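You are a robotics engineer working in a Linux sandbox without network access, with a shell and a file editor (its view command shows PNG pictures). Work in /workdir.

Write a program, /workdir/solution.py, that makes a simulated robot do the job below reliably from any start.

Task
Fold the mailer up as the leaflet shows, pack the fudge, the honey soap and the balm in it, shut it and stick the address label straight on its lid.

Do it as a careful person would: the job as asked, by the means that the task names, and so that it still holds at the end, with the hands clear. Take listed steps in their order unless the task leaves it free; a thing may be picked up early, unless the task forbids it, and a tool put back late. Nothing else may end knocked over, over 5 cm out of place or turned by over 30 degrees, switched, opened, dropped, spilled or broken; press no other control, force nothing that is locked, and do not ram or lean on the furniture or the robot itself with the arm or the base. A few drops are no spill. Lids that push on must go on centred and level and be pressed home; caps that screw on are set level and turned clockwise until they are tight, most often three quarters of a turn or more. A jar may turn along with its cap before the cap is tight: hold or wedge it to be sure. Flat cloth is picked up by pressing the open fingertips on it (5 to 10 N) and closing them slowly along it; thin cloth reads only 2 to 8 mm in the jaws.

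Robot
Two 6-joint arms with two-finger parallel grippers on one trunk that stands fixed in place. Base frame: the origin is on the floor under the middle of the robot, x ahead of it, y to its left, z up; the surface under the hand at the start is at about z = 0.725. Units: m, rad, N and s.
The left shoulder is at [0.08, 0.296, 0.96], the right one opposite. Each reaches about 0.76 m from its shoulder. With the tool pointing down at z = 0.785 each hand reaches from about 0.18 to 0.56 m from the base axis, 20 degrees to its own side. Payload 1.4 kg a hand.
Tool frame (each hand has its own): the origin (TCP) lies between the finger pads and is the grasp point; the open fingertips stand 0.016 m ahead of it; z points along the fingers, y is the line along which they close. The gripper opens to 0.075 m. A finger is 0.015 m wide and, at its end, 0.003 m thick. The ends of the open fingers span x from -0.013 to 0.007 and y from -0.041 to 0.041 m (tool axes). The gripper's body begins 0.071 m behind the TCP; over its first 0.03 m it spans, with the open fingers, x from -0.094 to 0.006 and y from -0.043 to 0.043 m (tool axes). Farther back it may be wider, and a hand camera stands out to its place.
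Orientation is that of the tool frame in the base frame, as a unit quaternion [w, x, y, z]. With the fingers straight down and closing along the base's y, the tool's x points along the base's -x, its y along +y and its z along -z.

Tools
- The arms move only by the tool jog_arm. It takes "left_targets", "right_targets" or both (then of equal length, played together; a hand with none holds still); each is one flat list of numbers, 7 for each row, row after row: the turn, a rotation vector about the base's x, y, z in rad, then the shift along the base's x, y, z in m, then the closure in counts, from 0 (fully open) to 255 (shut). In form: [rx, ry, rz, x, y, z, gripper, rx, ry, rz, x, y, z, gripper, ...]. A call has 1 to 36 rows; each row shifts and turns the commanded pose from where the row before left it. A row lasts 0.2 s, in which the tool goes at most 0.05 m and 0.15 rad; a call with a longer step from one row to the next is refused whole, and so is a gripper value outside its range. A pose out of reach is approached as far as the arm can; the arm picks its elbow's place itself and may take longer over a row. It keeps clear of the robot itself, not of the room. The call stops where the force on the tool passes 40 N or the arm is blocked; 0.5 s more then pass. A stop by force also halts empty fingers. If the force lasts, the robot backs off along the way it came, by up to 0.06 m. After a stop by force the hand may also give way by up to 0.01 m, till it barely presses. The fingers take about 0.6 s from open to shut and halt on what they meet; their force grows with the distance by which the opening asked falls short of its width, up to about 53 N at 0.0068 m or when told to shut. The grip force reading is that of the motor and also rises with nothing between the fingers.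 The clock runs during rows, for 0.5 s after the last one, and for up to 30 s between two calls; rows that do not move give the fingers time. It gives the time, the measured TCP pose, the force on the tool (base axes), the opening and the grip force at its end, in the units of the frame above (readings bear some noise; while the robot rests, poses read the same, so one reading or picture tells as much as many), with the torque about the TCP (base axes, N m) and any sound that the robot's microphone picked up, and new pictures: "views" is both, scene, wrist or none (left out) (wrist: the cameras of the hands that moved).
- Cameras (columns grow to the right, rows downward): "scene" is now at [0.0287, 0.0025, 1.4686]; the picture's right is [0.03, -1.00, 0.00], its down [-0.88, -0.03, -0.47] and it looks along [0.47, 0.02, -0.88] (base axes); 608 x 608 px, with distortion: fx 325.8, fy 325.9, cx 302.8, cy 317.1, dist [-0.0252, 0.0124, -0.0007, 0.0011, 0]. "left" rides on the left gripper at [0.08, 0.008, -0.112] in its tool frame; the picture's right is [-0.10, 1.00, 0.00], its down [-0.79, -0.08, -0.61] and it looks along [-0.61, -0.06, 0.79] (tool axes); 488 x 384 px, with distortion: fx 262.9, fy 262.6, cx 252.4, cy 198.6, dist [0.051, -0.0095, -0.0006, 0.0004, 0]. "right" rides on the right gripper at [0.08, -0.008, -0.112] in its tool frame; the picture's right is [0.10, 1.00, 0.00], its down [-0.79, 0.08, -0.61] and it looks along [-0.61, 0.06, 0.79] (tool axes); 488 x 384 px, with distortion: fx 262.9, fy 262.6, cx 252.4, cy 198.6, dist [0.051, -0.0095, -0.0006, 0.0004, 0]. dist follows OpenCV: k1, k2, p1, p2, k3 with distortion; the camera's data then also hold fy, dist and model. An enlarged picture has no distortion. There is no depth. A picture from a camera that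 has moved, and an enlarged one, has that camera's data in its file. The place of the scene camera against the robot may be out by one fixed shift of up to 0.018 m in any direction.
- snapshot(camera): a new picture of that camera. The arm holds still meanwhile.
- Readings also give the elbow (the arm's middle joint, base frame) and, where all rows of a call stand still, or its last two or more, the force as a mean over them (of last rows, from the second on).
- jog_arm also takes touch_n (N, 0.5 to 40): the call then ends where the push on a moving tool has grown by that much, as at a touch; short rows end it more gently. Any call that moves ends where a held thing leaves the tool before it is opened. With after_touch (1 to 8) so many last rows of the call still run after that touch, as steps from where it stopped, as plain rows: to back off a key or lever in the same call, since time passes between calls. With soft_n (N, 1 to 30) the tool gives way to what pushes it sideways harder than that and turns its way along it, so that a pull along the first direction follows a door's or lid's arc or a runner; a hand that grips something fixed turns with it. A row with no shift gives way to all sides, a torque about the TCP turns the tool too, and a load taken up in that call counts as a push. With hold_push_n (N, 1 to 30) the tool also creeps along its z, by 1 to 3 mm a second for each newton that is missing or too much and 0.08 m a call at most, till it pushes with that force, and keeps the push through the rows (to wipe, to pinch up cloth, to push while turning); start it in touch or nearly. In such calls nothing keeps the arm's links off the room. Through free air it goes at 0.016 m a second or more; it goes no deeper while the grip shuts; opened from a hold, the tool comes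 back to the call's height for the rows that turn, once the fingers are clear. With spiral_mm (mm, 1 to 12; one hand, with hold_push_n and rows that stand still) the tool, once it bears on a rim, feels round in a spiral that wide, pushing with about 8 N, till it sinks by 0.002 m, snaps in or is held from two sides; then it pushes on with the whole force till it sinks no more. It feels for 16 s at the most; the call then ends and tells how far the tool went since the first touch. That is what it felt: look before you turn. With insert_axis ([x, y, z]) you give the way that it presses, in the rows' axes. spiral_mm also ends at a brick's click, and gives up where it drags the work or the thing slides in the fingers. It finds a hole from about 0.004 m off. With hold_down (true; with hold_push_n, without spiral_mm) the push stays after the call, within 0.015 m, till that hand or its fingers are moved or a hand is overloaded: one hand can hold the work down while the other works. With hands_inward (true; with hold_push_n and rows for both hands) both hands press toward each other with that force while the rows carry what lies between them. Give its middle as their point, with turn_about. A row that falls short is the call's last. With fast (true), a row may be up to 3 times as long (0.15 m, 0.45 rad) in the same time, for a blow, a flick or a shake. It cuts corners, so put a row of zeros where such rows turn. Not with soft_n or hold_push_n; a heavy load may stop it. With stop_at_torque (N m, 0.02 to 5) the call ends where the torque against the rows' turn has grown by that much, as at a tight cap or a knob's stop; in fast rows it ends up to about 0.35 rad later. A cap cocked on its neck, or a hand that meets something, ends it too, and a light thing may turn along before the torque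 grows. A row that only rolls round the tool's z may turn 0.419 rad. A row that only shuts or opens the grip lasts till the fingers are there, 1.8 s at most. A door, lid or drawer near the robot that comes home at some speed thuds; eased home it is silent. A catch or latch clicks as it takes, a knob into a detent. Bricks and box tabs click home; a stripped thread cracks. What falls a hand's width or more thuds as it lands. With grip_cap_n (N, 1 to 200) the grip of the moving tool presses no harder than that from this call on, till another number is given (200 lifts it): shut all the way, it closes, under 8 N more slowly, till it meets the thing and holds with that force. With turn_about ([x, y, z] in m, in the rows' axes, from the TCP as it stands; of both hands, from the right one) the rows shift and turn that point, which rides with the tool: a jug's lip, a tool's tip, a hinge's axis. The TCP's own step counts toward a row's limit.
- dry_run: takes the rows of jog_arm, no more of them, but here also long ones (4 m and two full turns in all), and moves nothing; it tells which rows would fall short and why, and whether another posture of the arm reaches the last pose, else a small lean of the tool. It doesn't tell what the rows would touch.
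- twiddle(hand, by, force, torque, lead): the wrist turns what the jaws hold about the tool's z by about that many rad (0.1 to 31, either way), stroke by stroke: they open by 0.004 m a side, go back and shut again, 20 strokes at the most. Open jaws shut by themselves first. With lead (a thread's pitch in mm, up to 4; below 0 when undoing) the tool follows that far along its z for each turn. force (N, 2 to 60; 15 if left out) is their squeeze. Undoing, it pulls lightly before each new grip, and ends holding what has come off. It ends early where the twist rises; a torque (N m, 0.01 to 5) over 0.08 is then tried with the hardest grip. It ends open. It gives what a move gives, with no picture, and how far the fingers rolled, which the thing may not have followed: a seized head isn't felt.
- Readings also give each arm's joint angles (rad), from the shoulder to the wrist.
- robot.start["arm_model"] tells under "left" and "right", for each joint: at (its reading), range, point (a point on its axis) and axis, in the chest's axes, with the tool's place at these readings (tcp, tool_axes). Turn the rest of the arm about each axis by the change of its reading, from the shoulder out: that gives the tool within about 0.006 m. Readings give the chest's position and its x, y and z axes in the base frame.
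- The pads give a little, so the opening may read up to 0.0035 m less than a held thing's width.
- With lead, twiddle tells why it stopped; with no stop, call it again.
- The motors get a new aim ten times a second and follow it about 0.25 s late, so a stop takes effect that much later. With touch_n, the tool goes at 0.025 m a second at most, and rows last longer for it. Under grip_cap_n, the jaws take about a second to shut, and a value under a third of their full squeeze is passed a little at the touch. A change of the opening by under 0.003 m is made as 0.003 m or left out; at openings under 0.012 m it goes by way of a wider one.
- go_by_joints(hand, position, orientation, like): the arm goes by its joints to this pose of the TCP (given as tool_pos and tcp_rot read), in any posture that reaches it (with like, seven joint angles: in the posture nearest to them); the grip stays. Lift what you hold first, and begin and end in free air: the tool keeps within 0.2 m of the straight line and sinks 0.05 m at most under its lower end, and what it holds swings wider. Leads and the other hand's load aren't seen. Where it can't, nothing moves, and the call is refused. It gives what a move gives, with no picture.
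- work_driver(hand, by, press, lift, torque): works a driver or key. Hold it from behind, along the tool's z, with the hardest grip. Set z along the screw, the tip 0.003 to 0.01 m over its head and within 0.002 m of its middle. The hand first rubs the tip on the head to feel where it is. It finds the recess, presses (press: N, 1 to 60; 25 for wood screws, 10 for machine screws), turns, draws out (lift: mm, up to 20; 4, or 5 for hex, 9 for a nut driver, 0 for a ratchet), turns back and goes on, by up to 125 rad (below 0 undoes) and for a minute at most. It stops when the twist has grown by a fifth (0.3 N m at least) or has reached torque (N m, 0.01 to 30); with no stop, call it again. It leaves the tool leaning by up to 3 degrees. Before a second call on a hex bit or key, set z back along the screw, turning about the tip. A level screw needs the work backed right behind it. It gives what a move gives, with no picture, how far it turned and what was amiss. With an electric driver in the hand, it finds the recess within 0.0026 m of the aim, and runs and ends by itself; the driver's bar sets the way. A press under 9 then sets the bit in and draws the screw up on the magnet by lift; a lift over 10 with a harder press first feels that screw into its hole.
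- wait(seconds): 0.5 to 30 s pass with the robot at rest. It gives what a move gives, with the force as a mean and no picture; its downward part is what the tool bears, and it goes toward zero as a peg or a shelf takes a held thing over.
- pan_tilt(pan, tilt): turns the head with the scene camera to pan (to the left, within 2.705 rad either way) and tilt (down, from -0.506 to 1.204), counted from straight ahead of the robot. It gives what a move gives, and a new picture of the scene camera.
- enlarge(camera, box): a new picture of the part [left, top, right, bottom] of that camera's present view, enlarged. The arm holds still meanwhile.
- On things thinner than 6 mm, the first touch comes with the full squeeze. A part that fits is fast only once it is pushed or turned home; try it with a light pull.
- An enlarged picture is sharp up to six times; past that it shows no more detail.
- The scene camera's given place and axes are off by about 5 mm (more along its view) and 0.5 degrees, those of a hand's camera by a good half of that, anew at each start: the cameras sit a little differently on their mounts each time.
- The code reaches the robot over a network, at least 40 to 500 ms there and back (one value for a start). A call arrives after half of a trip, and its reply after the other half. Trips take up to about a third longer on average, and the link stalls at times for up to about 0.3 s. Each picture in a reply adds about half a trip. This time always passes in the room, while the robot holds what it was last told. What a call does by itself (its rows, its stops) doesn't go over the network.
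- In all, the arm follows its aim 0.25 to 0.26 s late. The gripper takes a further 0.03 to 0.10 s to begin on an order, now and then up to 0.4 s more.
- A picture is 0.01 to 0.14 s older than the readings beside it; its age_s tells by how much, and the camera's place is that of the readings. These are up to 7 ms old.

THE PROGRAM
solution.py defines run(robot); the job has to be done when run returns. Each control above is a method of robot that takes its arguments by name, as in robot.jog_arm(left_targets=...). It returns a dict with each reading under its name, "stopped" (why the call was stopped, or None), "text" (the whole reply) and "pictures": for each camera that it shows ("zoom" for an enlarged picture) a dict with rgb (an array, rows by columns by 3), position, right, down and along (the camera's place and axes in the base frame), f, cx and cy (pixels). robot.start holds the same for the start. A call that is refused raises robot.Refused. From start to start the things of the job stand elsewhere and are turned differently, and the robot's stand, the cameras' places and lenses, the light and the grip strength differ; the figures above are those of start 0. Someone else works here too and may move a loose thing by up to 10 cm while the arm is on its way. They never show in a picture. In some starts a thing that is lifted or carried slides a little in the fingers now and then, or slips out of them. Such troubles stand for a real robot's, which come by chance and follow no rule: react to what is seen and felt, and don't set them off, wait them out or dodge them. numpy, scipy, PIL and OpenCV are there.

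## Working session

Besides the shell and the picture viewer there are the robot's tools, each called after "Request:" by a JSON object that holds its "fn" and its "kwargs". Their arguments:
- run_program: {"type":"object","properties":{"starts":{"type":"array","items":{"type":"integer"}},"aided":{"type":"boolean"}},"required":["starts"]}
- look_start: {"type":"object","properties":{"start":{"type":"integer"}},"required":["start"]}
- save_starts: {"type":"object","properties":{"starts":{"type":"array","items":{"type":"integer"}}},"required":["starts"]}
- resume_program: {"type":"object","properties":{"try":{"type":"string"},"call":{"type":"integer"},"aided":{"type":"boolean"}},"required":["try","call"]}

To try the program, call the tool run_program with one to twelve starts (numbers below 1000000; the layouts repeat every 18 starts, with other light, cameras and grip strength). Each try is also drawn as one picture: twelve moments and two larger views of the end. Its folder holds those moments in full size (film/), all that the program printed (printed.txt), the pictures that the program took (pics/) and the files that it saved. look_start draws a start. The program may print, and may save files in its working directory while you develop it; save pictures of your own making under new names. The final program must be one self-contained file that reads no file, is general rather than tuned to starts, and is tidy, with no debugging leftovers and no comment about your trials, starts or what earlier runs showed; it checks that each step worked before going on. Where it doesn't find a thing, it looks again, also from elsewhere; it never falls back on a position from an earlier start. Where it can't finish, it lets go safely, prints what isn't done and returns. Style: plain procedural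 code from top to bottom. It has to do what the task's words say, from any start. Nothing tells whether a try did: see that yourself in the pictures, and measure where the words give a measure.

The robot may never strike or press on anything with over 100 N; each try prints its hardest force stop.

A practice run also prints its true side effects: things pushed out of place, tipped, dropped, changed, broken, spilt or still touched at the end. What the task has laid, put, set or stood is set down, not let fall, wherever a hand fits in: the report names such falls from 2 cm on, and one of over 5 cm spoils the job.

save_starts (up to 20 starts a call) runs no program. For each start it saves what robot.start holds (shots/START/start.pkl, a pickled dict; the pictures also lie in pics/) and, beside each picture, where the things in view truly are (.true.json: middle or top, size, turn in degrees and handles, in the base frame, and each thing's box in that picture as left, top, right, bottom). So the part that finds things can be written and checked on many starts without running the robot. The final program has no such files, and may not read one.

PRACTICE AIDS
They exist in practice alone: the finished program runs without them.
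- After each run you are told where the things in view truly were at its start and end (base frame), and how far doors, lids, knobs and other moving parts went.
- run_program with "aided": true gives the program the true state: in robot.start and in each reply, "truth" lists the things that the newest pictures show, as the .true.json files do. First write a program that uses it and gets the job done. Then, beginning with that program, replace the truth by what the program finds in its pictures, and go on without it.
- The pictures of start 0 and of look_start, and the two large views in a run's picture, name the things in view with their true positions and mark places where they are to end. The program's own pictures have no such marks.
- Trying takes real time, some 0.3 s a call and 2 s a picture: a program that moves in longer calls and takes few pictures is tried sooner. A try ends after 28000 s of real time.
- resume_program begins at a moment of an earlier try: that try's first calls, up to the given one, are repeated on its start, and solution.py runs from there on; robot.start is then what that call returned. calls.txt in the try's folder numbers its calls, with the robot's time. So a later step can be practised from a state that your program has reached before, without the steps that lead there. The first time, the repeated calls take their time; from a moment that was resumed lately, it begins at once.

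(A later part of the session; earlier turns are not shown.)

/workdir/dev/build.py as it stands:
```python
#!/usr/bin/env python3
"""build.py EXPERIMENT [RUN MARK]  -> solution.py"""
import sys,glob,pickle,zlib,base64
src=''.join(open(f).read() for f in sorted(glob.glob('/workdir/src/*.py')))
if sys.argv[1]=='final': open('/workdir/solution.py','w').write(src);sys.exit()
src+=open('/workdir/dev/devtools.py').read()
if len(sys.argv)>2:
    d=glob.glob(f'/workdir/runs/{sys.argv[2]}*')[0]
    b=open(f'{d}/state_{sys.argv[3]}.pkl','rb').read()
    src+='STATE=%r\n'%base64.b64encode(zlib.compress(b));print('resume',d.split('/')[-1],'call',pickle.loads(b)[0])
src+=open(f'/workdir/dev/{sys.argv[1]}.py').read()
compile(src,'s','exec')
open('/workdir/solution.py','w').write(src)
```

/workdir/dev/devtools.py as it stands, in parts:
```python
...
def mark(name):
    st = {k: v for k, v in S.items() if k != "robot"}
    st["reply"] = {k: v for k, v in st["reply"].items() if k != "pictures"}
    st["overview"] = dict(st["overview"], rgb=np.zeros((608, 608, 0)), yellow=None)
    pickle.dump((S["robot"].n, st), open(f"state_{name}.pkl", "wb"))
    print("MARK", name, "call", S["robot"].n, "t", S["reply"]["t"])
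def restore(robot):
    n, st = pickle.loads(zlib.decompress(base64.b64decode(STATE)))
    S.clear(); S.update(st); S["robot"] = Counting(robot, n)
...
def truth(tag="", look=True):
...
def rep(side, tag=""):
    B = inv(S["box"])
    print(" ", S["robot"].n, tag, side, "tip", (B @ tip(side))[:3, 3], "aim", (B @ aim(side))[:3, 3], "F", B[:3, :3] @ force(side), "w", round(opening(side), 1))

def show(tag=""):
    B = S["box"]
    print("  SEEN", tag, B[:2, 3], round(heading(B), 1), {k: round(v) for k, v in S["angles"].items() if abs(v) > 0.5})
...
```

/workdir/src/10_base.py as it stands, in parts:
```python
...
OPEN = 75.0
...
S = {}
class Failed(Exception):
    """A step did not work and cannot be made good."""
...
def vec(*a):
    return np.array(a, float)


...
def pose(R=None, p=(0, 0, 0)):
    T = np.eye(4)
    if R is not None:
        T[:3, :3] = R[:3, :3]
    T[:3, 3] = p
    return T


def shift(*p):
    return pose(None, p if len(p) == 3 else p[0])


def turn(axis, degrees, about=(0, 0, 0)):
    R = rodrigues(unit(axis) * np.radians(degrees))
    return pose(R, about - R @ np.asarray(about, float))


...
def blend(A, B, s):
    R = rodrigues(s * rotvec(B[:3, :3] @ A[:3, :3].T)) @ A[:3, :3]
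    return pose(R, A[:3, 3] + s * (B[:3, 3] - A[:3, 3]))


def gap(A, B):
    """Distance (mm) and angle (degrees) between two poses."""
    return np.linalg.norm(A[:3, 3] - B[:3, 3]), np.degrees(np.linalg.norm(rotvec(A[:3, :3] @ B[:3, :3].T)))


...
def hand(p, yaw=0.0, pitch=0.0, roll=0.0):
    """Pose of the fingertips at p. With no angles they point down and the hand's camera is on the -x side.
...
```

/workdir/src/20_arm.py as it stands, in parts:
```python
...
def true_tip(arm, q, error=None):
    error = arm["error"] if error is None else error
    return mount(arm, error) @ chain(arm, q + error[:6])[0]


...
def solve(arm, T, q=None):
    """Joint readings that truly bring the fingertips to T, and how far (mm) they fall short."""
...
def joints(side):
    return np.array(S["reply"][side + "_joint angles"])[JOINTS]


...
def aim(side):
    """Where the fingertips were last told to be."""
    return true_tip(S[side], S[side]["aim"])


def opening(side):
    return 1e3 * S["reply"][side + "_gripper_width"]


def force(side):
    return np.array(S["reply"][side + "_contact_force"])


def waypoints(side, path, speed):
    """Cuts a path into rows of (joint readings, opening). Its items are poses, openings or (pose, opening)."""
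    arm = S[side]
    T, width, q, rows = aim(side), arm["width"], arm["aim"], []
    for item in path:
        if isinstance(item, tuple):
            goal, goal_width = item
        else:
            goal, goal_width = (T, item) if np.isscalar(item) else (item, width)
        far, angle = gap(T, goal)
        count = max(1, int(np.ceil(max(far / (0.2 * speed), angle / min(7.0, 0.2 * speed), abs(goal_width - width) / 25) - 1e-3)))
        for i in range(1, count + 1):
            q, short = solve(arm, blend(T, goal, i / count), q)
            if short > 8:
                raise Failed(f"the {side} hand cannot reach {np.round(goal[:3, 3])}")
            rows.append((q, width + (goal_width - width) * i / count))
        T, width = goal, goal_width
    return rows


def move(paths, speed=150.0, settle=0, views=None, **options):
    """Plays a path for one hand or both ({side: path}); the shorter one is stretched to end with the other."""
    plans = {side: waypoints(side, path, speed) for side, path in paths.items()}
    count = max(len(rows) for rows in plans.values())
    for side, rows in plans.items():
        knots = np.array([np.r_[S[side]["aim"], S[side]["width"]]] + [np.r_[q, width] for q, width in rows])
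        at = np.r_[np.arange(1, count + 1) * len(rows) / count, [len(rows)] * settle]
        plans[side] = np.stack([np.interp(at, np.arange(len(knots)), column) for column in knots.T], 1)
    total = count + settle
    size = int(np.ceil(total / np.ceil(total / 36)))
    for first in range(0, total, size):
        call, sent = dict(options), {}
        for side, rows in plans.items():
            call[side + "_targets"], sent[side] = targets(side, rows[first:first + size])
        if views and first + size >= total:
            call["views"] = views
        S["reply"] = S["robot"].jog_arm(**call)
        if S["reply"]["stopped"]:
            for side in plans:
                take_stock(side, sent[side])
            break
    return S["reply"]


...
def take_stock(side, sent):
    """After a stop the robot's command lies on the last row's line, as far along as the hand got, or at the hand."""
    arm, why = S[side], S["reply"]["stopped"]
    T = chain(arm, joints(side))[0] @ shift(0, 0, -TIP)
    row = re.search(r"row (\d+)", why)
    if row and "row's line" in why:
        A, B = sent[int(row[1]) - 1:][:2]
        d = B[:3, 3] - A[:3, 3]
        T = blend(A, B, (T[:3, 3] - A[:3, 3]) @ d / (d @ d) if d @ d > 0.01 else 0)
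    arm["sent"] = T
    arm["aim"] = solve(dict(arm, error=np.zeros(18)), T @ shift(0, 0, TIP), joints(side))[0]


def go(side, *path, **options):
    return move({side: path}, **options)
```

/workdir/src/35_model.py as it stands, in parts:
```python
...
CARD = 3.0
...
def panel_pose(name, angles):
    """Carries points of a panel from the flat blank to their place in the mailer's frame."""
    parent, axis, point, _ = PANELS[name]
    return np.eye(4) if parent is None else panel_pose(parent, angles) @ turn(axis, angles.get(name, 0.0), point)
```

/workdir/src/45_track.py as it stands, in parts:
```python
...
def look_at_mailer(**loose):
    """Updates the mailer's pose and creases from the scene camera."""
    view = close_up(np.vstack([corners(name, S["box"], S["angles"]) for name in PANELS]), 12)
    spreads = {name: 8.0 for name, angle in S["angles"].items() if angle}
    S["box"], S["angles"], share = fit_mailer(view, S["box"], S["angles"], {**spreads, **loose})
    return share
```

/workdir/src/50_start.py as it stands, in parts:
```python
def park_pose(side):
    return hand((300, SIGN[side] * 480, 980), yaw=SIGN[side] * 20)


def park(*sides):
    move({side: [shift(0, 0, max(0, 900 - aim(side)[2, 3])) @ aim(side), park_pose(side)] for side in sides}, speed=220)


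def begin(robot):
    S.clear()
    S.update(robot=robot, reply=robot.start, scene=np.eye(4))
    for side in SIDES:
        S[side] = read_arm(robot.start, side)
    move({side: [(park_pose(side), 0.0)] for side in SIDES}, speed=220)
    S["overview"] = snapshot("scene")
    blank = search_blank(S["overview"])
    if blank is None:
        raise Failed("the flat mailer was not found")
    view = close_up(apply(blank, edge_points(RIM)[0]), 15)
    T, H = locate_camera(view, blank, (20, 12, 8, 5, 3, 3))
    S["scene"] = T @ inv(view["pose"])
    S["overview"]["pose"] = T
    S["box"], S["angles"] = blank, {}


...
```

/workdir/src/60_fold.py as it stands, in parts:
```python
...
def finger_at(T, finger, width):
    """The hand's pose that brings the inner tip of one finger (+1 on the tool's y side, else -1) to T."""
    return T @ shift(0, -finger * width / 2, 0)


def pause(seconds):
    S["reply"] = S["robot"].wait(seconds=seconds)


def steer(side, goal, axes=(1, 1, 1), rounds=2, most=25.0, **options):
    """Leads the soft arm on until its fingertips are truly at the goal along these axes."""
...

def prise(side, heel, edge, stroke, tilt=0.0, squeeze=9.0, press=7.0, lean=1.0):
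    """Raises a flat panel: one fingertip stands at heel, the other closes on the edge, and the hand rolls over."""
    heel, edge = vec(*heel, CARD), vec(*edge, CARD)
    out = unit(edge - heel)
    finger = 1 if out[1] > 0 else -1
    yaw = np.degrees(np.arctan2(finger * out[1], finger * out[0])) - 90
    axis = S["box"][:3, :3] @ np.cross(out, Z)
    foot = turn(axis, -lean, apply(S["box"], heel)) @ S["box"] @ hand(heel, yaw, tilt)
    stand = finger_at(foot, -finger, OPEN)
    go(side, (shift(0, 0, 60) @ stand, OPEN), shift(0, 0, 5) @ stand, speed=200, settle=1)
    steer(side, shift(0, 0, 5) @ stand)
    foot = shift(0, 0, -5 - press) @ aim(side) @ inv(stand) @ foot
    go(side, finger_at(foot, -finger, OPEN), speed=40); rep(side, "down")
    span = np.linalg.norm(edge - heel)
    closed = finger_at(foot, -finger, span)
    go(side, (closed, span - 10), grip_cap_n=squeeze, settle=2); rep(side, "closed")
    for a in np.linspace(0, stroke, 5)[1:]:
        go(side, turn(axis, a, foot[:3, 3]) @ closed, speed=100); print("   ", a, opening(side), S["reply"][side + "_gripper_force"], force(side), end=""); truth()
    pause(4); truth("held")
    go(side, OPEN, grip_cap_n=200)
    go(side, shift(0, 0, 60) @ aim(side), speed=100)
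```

Request:
{"fn": "resume_program", "kwargs": {"try": "021_start0", "call": 36, "aided": true}}

```text
start 0: the program crashed; ended at 126 s after 37 calls; force stops 0; side effects: none; picture: runs/022_start0/film.png
truly, at the start (base frame, m): mailer middle [0.406, -0.031, 0.726], turned -90.0 degrees; fudge middle [0.55, 0.192, 0.734], turned 158.0 degrees; mailer inside top [0.41, -0.031, 0.728], turned -90.0 degrees; honey soap middle [0.38, 0.367, 0.734], turned -55.0 degrees; balm middle [0.502, 0.295, 0.734], turned 175.0 degrees; address label middle [0.464, -0.336, 0.8], turned -123.0 degrees; mailer left inner wall middle [0.405, 0.164, 0.726], turned to 0.0 degrees (shut 90.0, open 0.0); mailer left wall top middle [0.405, 0.129, 0.726], turned to 0.0 degrees (shut 90.0, open 0.0); mailer left outer wall middle [0.406, 0.094, 0.726], turned to -0.0 degrees (shut 90.0, open 0.0); label feeder middle [0.498, -0.358, 0.762], turned -123.0 degrees; mailer left front ear middle [0.319, 0.084, 0.726], turned to -0.0 degrees (shut 90.0, open 0.0); mailer left back ear middle [0.492, 0.085, 0.726], turned to 0.0 degrees (shut 90.0, open 0.0); mailer left lid wing middle [0.58, 0.075, 0.726], turned to 0.0 degrees (shut 90.0, open 0.0); mailer front wall middle [0.318, -0.031, 0.726], turned to 0.0 degrees (shut 90.0, open 0.0); mailer right inner wall middle [0.406, -0.225, 0.726], turned to 0.0 degrees (shut 90.0, open 0.0); mailer back wall middle [0.494, -0.03, 0.726], turned to -0.0 degrees (shut 90.0, open 0.0)
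truly, at the end (base frame, m): mailer middle [0.377, -0.003, 0.727], turned -90.0 degrees; fudge middle [0.55, 0.192, 0.734], turned 158.0 degrees; honey soap middle [0.38, 0.367, 0.734], turned -55.0 degrees; balm middle [0.502, 0.295, 0.734], turned 175.0 degrees; address label middle [0.464, -0.336, 0.8], turned -123.0 degrees; mailer left front ear middle [0.291, 0.111, 0.733], turned to 15.9 degrees (shut 90.0, open 0.0); mailer front wall middle [0.289, -0.003, 0.727], turned to 0.0 degrees (shut 90.0, open 0.0); mailer left outer wall middle [0.377, 0.122, 0.727], turned to 0.0 degrees (shut 90.0, open 0.0); mailer left inner wall middle [0.378, 0.191, 0.727], turned to -0.0 degrees (shut 90.0, open 0.0); mailer left back ear middle [0.464, 0.111, 0.73], turned to 8.3 degrees (shut 90.0, open 0.0); mailer back wall middle [0.465, -0.004, 0.727], turned to -0.0 degrees (shut 90.0, open 0.0); mailer right front ear middle [0.29, -0.118, 0.727], turned to 0.2 degrees (shut 90.0, open 0.0); mailer right outer wall middle [0.377, -0.128, 0.727], turned to 0.0 degrees (shut 90.0, open 0.0); mailer left lid wing middle [0.552, 0.101, 0.727], turned to 0.2 degrees (shut 90.0, open 0.0); mailer right wall top middle [0.376, -0.163, 0.727], turned to -0.0 degrees (shut 90.0, open 0.0); mailer right back ear middle [0.463, -0.119, 0.727], turned to 0.0 degrees (shut 90.0, open 0.0)
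truly, parts that move: mailer left inner wall turns from 90 (shut) to 0 (open) degrees: 0 at the start, 0 to 0 on the way, -0 at the end; mailer left wall top turns from 90 (shut) to 0 (open) degrees: 0 at the start, 0 to 0 on the way, -0 at the end; mailer left outer wall turns from 90 (shut) to 0 (open) degrees: -0 at the start, -0 to 0.1 on the way, 0 at the end; mailer left front ear turns from 90 (shut) to 0 (open) degrees: -0 at the start, -0 to 29.3 on the way, 15.9 at the end; mailer left back ear turns from 90 (shut) to 0 (open) degrees: 0 at the start, 0 to 15.1 on the way, 8.3 at the end; mailer left lid wing turns from 90 (shut) to 0 (open) degrees: 0 at the start, 0 to 0.2 on the way, 0.2 at the end; mailer front wall turns from 90 (shut) to 0 (open) degrees: 0 at the start, 0 to 0.1 on the way, 0 at the end; mailer right inner wall turns from 90 (shut) to 0 (open) degrees: 0 at the start, 0 to 0 on the way, 0 at the end
  40 down left tip [ 82.5 115.1   2.5] aim [ 86.4 118.   -4.5] F [-9.9  6.  25.6] w 74.3
  41 closed left tip [ 83.  109.2   3.1] aim [ 86.4 112.6  -4.4] F [-4.9  3.7 24.6] w 65.9
    11.25 65.19999999999999 10.8 [-6.6  3.6 20.4]T 43  box[375, -7, 727],-90,0 Lbe=15
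    22.5 56.0 0.1 [-5.   0.9 14.1]T 45  box[376, -7, 727],-90,0 Lbe=8
    33.75 52.8 0.0 [-4.6  0.4 11.4]T 47  box[376, -6, 727],-90,0 Lbe=8
    45.0 52.8 0.1 [-4.1  2.8  7.3]T 49  box[378, -3, 727],-90,0 Lbe=8
T 51 held box[378, -3, 727],-90,0 Lbe=8
T 55 free box[378, -3, 727],-90,0
  SEEN  [398.3  -4.7] -0.3 {'left back ear': 10}
  60 down left tip [-86.  115.2   0.9] aim [-83.9 116.9  -7.6] F [ 1.4  6.4 25.7] w 74.3
  61 closed left tip [-86.9 110.9   1. ] aim [-83.9 111.6  -7.5] F [ 2.7  7.  25.1] w 64.6
    11.25 64.0 7.8 [ 2.9  2.7 21.4]T 63  box[377, -3, 727],-90,0 Lbe=8 Lfe=15
    22.5 62.1 5.1 [ 2.5 -2.8 17.9]T 65  box[377, -3, 727],-90,0 Lbe=8 Lfe=29
    33.75 56.2 0.0 [-0.3 -1.6 12.7]T 67  box[377, -4, 727],-90,0 Lbe=8 Lfe=16
    45.0 52.8 0.1 [-1.4  1.4  7.2]T 69  box[377, -3, 727],-90,0 Lbe=8 Lfe=16
T 71 held box[377, -3, 727],-90,0 Lbe=8 Lfe=16
Traceback (most recent call last):
  File "solution.py", line 759, in run
    prise("left", (-84, 78), (-84, 142.3), 45, 0, 9); park("left"); truth("free"); look_at_mailer(**{"left front ear": 25}); show()
                                                      ~~~~^^^^^^^^
  File "solution.py", line 587, in park
    move({side: [shift(0, 0, max(0, 900 - aim(side)[2, 3])) @ aim(side), park_pose(side)] for side in sides}, speed=220)
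    ~~~~^^^^^^^^^^^^^^^^^^^^^^^^^^^^^^^^^^^^^^^^^^^^^^^^^^^^^^^^^^^^^^^^^^^^^^^^^^^^^^^^^^^^^^^^^^^^^^^^^^^^^^^^^^^^^^^^
  File "solution.py", line 230, in move
    plans = {side: waypoints(side, path, speed) for side, path in paths.items()}
                   ~~~~~~~~~^^^^^^^^^^^^^^^^^^^
  File "solution.py", line 222, in waypoints
    raise Failed(f"the {side} hand cannot reach {np.round(goal[:3, 3])}")
<run_path>.Failed: the left hand cannot reach [315.  98. 900.]
```

```bash
cd /workdir
python3 - <<'EOF'
s=open('/workdir/src/20_arm.py').read()
a=s.index('def waypoints');b=s.index('def move(')
s=s[:a]+'''def posture(side, T):
    """Joint readings for a pose, in the arm's usual posture; None where it is out of reach."""
    q, short = solve(S[side], T, S[side]["at"])
    return q if short < 0.5 else None


def waypoints(side, path, speed):
    """Cuts a path into rows of (joint readings, opening).

    Its items are poses (reached in a straight line), joint readings, openings, or pairs of a place and an opening.
    """
    arm = S[side]
    T, width, q, rows = aim(side), arm["width"], arm["aim"], []
    for item in path:
        place, goal_width = item if isinstance(item, tuple) else (T, item) if np.isscalar(item) else (item, width)
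        by_joints, start = place.ndim == 1, q
        goal = true_tip(arm, place) if by_joints else place
        far, angle = gap(T, goal)
        if by_joints:
            passed = [true_tip(arm, start + s * (place - start)) for s in np.linspace(0, 1, 9)]
            far, angle = 8 * np.max([gap(A, B) for A, B in zip(passed, passed[1:])], 0)
        count = max(1, int(np.ceil(max(far / (0.2 * speed), angle / min(8.0, 0.2 * speed), abs(goal_width - width) / 25) - 1e-3)))
        for s in np.arange(1, count + 1) / count:
            q, short = (start + s * (place - start), 0) if by_joints else solve(arm, blend(T, goal, s), q)
            if short > 8:
                raise Failed(f"the {side} hand cannot reach {np.round(goal[:3, 3])}")
            rows.append((q, width + (goal_width - width) * s))
        T, width = goal, goal_width
    return rows


'''+s[b:]
s=s.replace('''        if S["reply"]["stopped"]:
            for side in plans:
                take_stock(side, sent[side])
            break
''','''        if S["reply"]["stopped"] or any("out of reach" in key for key in S["reply"]):
            for side in plans:
                take_stock(side, sent[side])
            break
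''').replace('''arm, why = S[side], S["reply"]["stopped"]''','''arm, why = S[side], S["reply"]["stopped"] or ""''')
s+='''

def travel(side, goal, width=None, **options):
    """Goes through free air by the joints."""
    q = posture(side, goal)
    if q is None:
        raise Failed(f"the {side} hand cannot reach {np.round(goal[:3, 3])}")
    return go(side, (q, S[side]["width"] if width is None else width), speed=220, **options)
'''
open('/workdir/src/20_arm.py','w').write(s)
s=open('/workdir/src/50_start.py').read()
a=s.index('def park(');b=s.index('def begin')
s=s[:a]+'''def park(*sides):
    move({side: [posture(side, park_pose(side))] for side in sides}, speed=220)


'''+s[b:]
open('/workdir/src/50_start.py','w').write(s)
s=open('/workdir/src/60_fold.py').read()
a=s.index('def prise')
s=s[:a]+'''def on(name, local, **angles):
    """The place of something given on the flat blank, when it moves with this panel."""
    return S["box"] @ panel_pose(name, {**S["angles"], **angles}) @ local


def grip(u, v, towards, camera):
    """A pinch on the flat blank: fingertips at (u, v), the wrist in the direction towards (degrees from u),
    and the hand's camera to the left (+1) or right (-1) of that direction."""
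    back = vec(np.cos(np.radians(towards)), np.sin(np.radians(towards)), 0)
    x = camera * np.cross(Z, back)
    return pose(np.stack([x, np.cross(-back, x), -back], 1), (u, v, CARD / 2))


def prise(side, heel, yaw, finger, tilt, span, stroke, last=None, squeeze=12.0, press=6.5):
    """One stroke that raises a panel: a fingertip stands at heel, the other closes on the edge and the hand rolls over."""
    foot = S["box"] @ hand((*heel, CARD), yaw, tilt)
    axis = np.cross(finger * foot[:3, 1], Z)
    foot = turn(axis, -1.5, foot[:3, 3]) @ foot
    above = shift(0, 0, 6) @ finger_at(foot, -finger, OPEN)
    go(side, (shift(0, 0, 40) @ above, OPEN), above, speed=150, settle=1, grip_cap_n=200)
    steer(side, above)
    foot = shift(aim(side)[:3, 3] - above[:3, 3] - (0, 0, press)) @ foot
    go(side, finger_at(foot, -finger, OPEN), speed=40); rep(side, "down")
    go(side, (finger_at(foot, -finger, span), span - 25), grip_cap_n=squeeze, settle=3); w0 = opening(side)
    rolled = [shift(0, 0, -0.1 * a) @ turn(axis, a, foot[:3, 3]) @ foot for a in np.linspace(0, stroke, int(stroke / 6) + 2)]
    go(side, *[finger_at(T, -finger, span) for T in rolled], speed=100); print("   w", w0, opening(side), S["reply"][side + "_gripper_force"], force(side), end=""); truth()
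    if last:
        go(side, *[(finger_at(rolled[-1], -finger, w), w) for w in np.linspace(opening(side) - 3, last, 12)], grip_cap_n=30, settle=2); rep(side); truth("closed")
    pause(6); print("   w", opening(side), end=""); truth("held")
    go(side, (finger_at(rolled[-1], -finger, OPEN), OPEN), grip_cap_n=200, speed=40)
    go(side, shift(0, 0, 15) @ aim(side), speed=60)
    go(side, shift(0, 0, 60) @ above, speed=120)
'''
open('/workdir/src/60_fold.py','w').write(s)
EOF
cat > dev/x2.py <<'EOF'
def run(robot):
    restore(robot)
    s = "right"
    travel(s, S["box"] @ hand((-85, -35, 120), 90), OPEN)
    for tilt, stroke, last in ((0, 14, None), (30, 40, None), (30, 45, None), (30, 45, None), (30, 50, 12)):
        th = S["angles"].get("front", 0)
        prise(s, (-47, -35), 90, 1, tilt, 9.5 + 62 * np.cos(np.radians(th)), stroke, last)
        print(look_at_mailer(front=20)); show(); truth("free")
    mark("front")
EOF
python3 dev/build.py x2 021 dragged
```

```text
resume 021_start0 call 36
```

Request:
{"fn": "resume_program", "kwargs": {"try": "021_start0", "call": 36, "aided": true}}

```text
start 0: the program ran to its end; ended at 216 s after 72 calls; force stops 4, the hardest at 40 N; side effects: none; picture: runs/023_start0/film.png
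truly, at the start (base frame, m): mailer middle [0.406, -0.031, 0.726], turned -90.0 degrees; fudge middle [0.55, 0.192, 0.734], turned 158.0 degrees; mailer inside top [0.41, -0.031, 0.728], turned -90.0 degrees; honey soap middle [0.38, 0.367, 0.734], turned -55.0 degrees; balm middle [0.502, 0.295, 0.734], turned 175.0 degrees; address label middle [0.464, -0.336, 0.8], turned -123.0 degrees; mailer left inner wall middle [0.405, 0.164, 0.726], turned to 0.0 degrees (shut 90.0, open 0.0); mailer left wall top middle [0.405, 0.129, 0.726], turned to 0.0 degrees (shut 90.0, open 0.0); mailer left outer wall middle [0.406, 0.094, 0.726], turned to -0.0 degrees (shut 90.0, open 0.0); label feeder middle [0.498, -0.358, 0.762], turned -123.0 degrees; mailer left front ear middle [0.319, 0.084, 0.726], turned to -0.0 degrees (shut 90.0, open 0.0); mailer left back ear middle [0.492, 0.085, 0.726], turned to 0.0 degrees (shut 90.0, open 0.0); mailer left lid wing middle [0.58, 0.075, 0.726], turned to 0.0 degrees (shut 90.0, open 0.0); mailer front wall middle [0.318, -0.031, 0.726], turned to 0.0 degrees (shut 90.0, open 0.0); mailer right inner wall middle [0.406, -0.225, 0.726], turned to 0.0 degrees (shut 90.0, open 0.0); mailer back wall middle [0.494, -0.03, 0.726], turned to -0.0 degrees (shut 90.0, open 0.0)
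truly, at the end (base frame, m): mailer middle [0.416, 0.014, 0.727], turned -89.0 degrees; fudge middle [0.55, 0.192, 0.734], turned 158.0 degrees; mailer inside top [0.42, 0.014, 0.728], turned -89.0 degrees; honey soap middle [0.38, 0.367, 0.734], turned -55.0 degrees; balm middle [0.502, 0.295, 0.734], turned 175.0 degrees; mailer front wall middle [0.33, 0.013, 0.737], turned to 20.4 degrees (shut 90.0, open 0.0); mailer right front ear middle [0.333, -0.102, 0.737], turned to 0.6 degrees (shut 90.0, open 0.0); mailer right outer wall middle [0.417, -0.111, 0.727], turned to 0.1 degrees (shut 90.0, open 0.0); mailer right wall top middle [0.418, -0.146, 0.727], turned to -0.1 degrees (shut 90.0, open 0.0); mailer left front ear middle [0.33, 0.128, 0.737], turned to 0.0 degrees (shut 90.0, open 0.0); mailer right inner wall middle [0.418, -0.18, 0.727], turned to -0.1 degrees (shut 90.0, open 0.0); mailer back wall middle [0.504, 0.015, 0.727], turned to -0.1 degrees (shut 90.0, open 0.0); mailer right back ear middle [0.504, -0.1, 0.727], turned to 0.5 degrees (shut 90.0, open 0.0); mailer left outer wall middle [0.415, 0.139, 0.727], turned to 0.1 degrees (shut 90.0, open 0.0); mailer left wall top middle [0.415, 0.174, 0.727], turned to -0.2 degrees (shut 90.0, open 0.0); mailer left back ear middle [0.502, 0.13, 0.727], turned to 0.3 degrees (shut 90.0, open 0.0)
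truly, parts that move: mailer left inner wall turns from 90 (shut) to 0 (open) degrees: 0 at the start, 0 to 0 on the way, 0 at the end; mailer left wall top turns from 90 (shut) to 0 (open) degrees: 0 at the start, -0.2 to 0 on the way, -0.2 at the end; mailer left outer wall turns from 90 (shut) to 0 (open) degrees: -0 at the start, -0 to 0.8 on the way, 0.1 at the end; mailer left front ear turns from 90 (shut) to 0 (open) degrees: -0 at the start, -0 to 0.1 on the way, 0 at the end; mailer left back ear turns from 90 (shut) to 0 (open) degrees: 0 at the start, 0 to 0.3 on the way, 0.3 at the end; mailer left lid wing turns from 90 (shut) to 0 (open) degrees: 0 at the start, 0 to 0 on the way, 0 at the end; mailer front wall turns from 90 (shut) to 0 (open) degrees: 0 at the start, 0 to 20.5 on the way, 20.4 at the end; mailer right inner wall turns from 90 (shut) to 0 (open) degrees: 0 at the start, -0.1 to 0 on the way, -0.1 at the end
  40 down right tip [-84.6 -35.9   0.3] aim [-83.9 -36.5  -6.2] F [-3.7 -1.2 14.6] w 74.7
   w 71.8 71.2 8.3 [-4.4  0.3 13.8]T 43  box[374, -7, 726],-90,0 F=16
   w 71.2T 45 held box[374, -7, 726],-90,0 F=16
0.6745562130177515
  SEEN  [393.9  -8.7] 0.3 {'front': 3}
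T 50 free box[373, -7, 727],-90,0 F=3
  54 down right tip [-88.2 -37.   -0.2] aim [-85.2 -35.4  -4.7] F [ -5.  -10.1  33.7] w 74.7
   [stop] 56 stopped in row 3 (right hand): the force on the tool passed its limit at 40 N (the readings are from after the stop); the commanded pose is now the me
   w 72.6 71.6 8.9 [-4.9 -5.3 14.6]T 57  box[376, -4, 726],-90,0 F=3
   w 71.6T 59 held box[376, -4, 726],-90,0 F=3
   [stop] 60 stopped in row 2 (right hand): the force on the tool passed its limit at 40 N (the readings are from after the stop); the commanded pose is now the me
0.6851485148514852
  SEEN  [416.2  -1.7] 0.4 {'front': 2}
T 64 free box[395, -1, 727],-89,0 F=3
  68 down right tip [-84.8 -35.6   1.6] aim [-83.7 -33.1  -3.5] F [-6.7 -8.1 30.8] w 74.1
   [stop] 69 stopped in row 1 (right hand): the force on the tool passed its limit at 40 N (the readings are from after the stop); the commanded pose is now the me
   [stop] 70 stopped in row 3 (right hand): the force on the tool passed its limit at 40 N (the readings are from after the stop); the commanded pose is now the me
   w 72.6 71.8 3.5 [-1.3 -1.6  5.6]T 71  box[398, 2, 726],-90,0 F=3
   w 71.8T 73 held box[398, 2, 726],-90,0 F=4
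0.7034068136272545
  SEEN  [430.9   3.7] 0.3 {'front': 2}
T 78 free box[410, 5, 727],-90,0 F=2
  82 down right tip [-85.2 -35.8   1.6] aim [-83.8 -33.3  -3.1] F [-10.4  -9.1  30.2] w 74.3
   w 72.8 46.9 0.1 [-2.2 -2.7  6.3]T 85  box[407, 7, 727],-90,0 F=12 Rfe=1
   w 46.9T 87 held box[407, 8, 726],-90,0 F=12 Rfe=1
0.6885964912280702
  SEEN  [428.8   5.5] -0.0 {'front': 13}
T 92 free box[408, 7, 727],-90,0 F=12 Rfe=1
  96 down right tip [-84.7 -33.5   2.6] aim [-83.6 -32.9  -2.4] F [-4.8 -7.1 25.8] w 74.3
   w 72.4 46.5 0.1 [0.5 0.5 3.3]T 99  box[410, 10, 727],-90,0 F=20 Rfe=1
  100  right tip [-49.5 -22.3   9.6] aim [-46.2 -31.   -5. ] F [-14.8  -5.9  16.8] w 10.3
T 101 closed box[420, 20, 727],-91,0 F=20 Lo=1 Rfe=1
   w 10.4T 103 held box[420, 20, 727],-91,0 F=20 Lo=1
0.676923076923077
  SEEN  [437.1  12.8] 0.4 {'front': 22}
T 108 free box[416, 14, 727],-89,0 F=20
MARK front call 108 t 215.6
```

```bash
cd /workdir; ls; ls src dev runs
```

```text
dev
pics
runs
shots
solution.py
src
start0
dev:
build.py
cal1.pkl
cal1.py
cal2.py
cal3.py
devtools.py
e1.py
e2.py
genposes.py
geo1.py
kin.py
layouts.py
lib0.py
m.py
off.py
poses.py
rect.py
vis0.py
x0.py
x1.py
x2.py

runs:
002_start0
003_start0
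004_start0
004_start18
005_start0
006_start0
007_start0
008_start0
009_start0
010_start0
011_start0
012_start0
013_start0
014_start0
015_start0
016_start0
017_start0
018_start0
019_start0
020_start0
021_start0
022_start0
023_start0

src:
10_base.py
20_arm.py
30_cam.py
35_model.py
40_blank.py
45_track.py
50_start.py
60_fold.py
```

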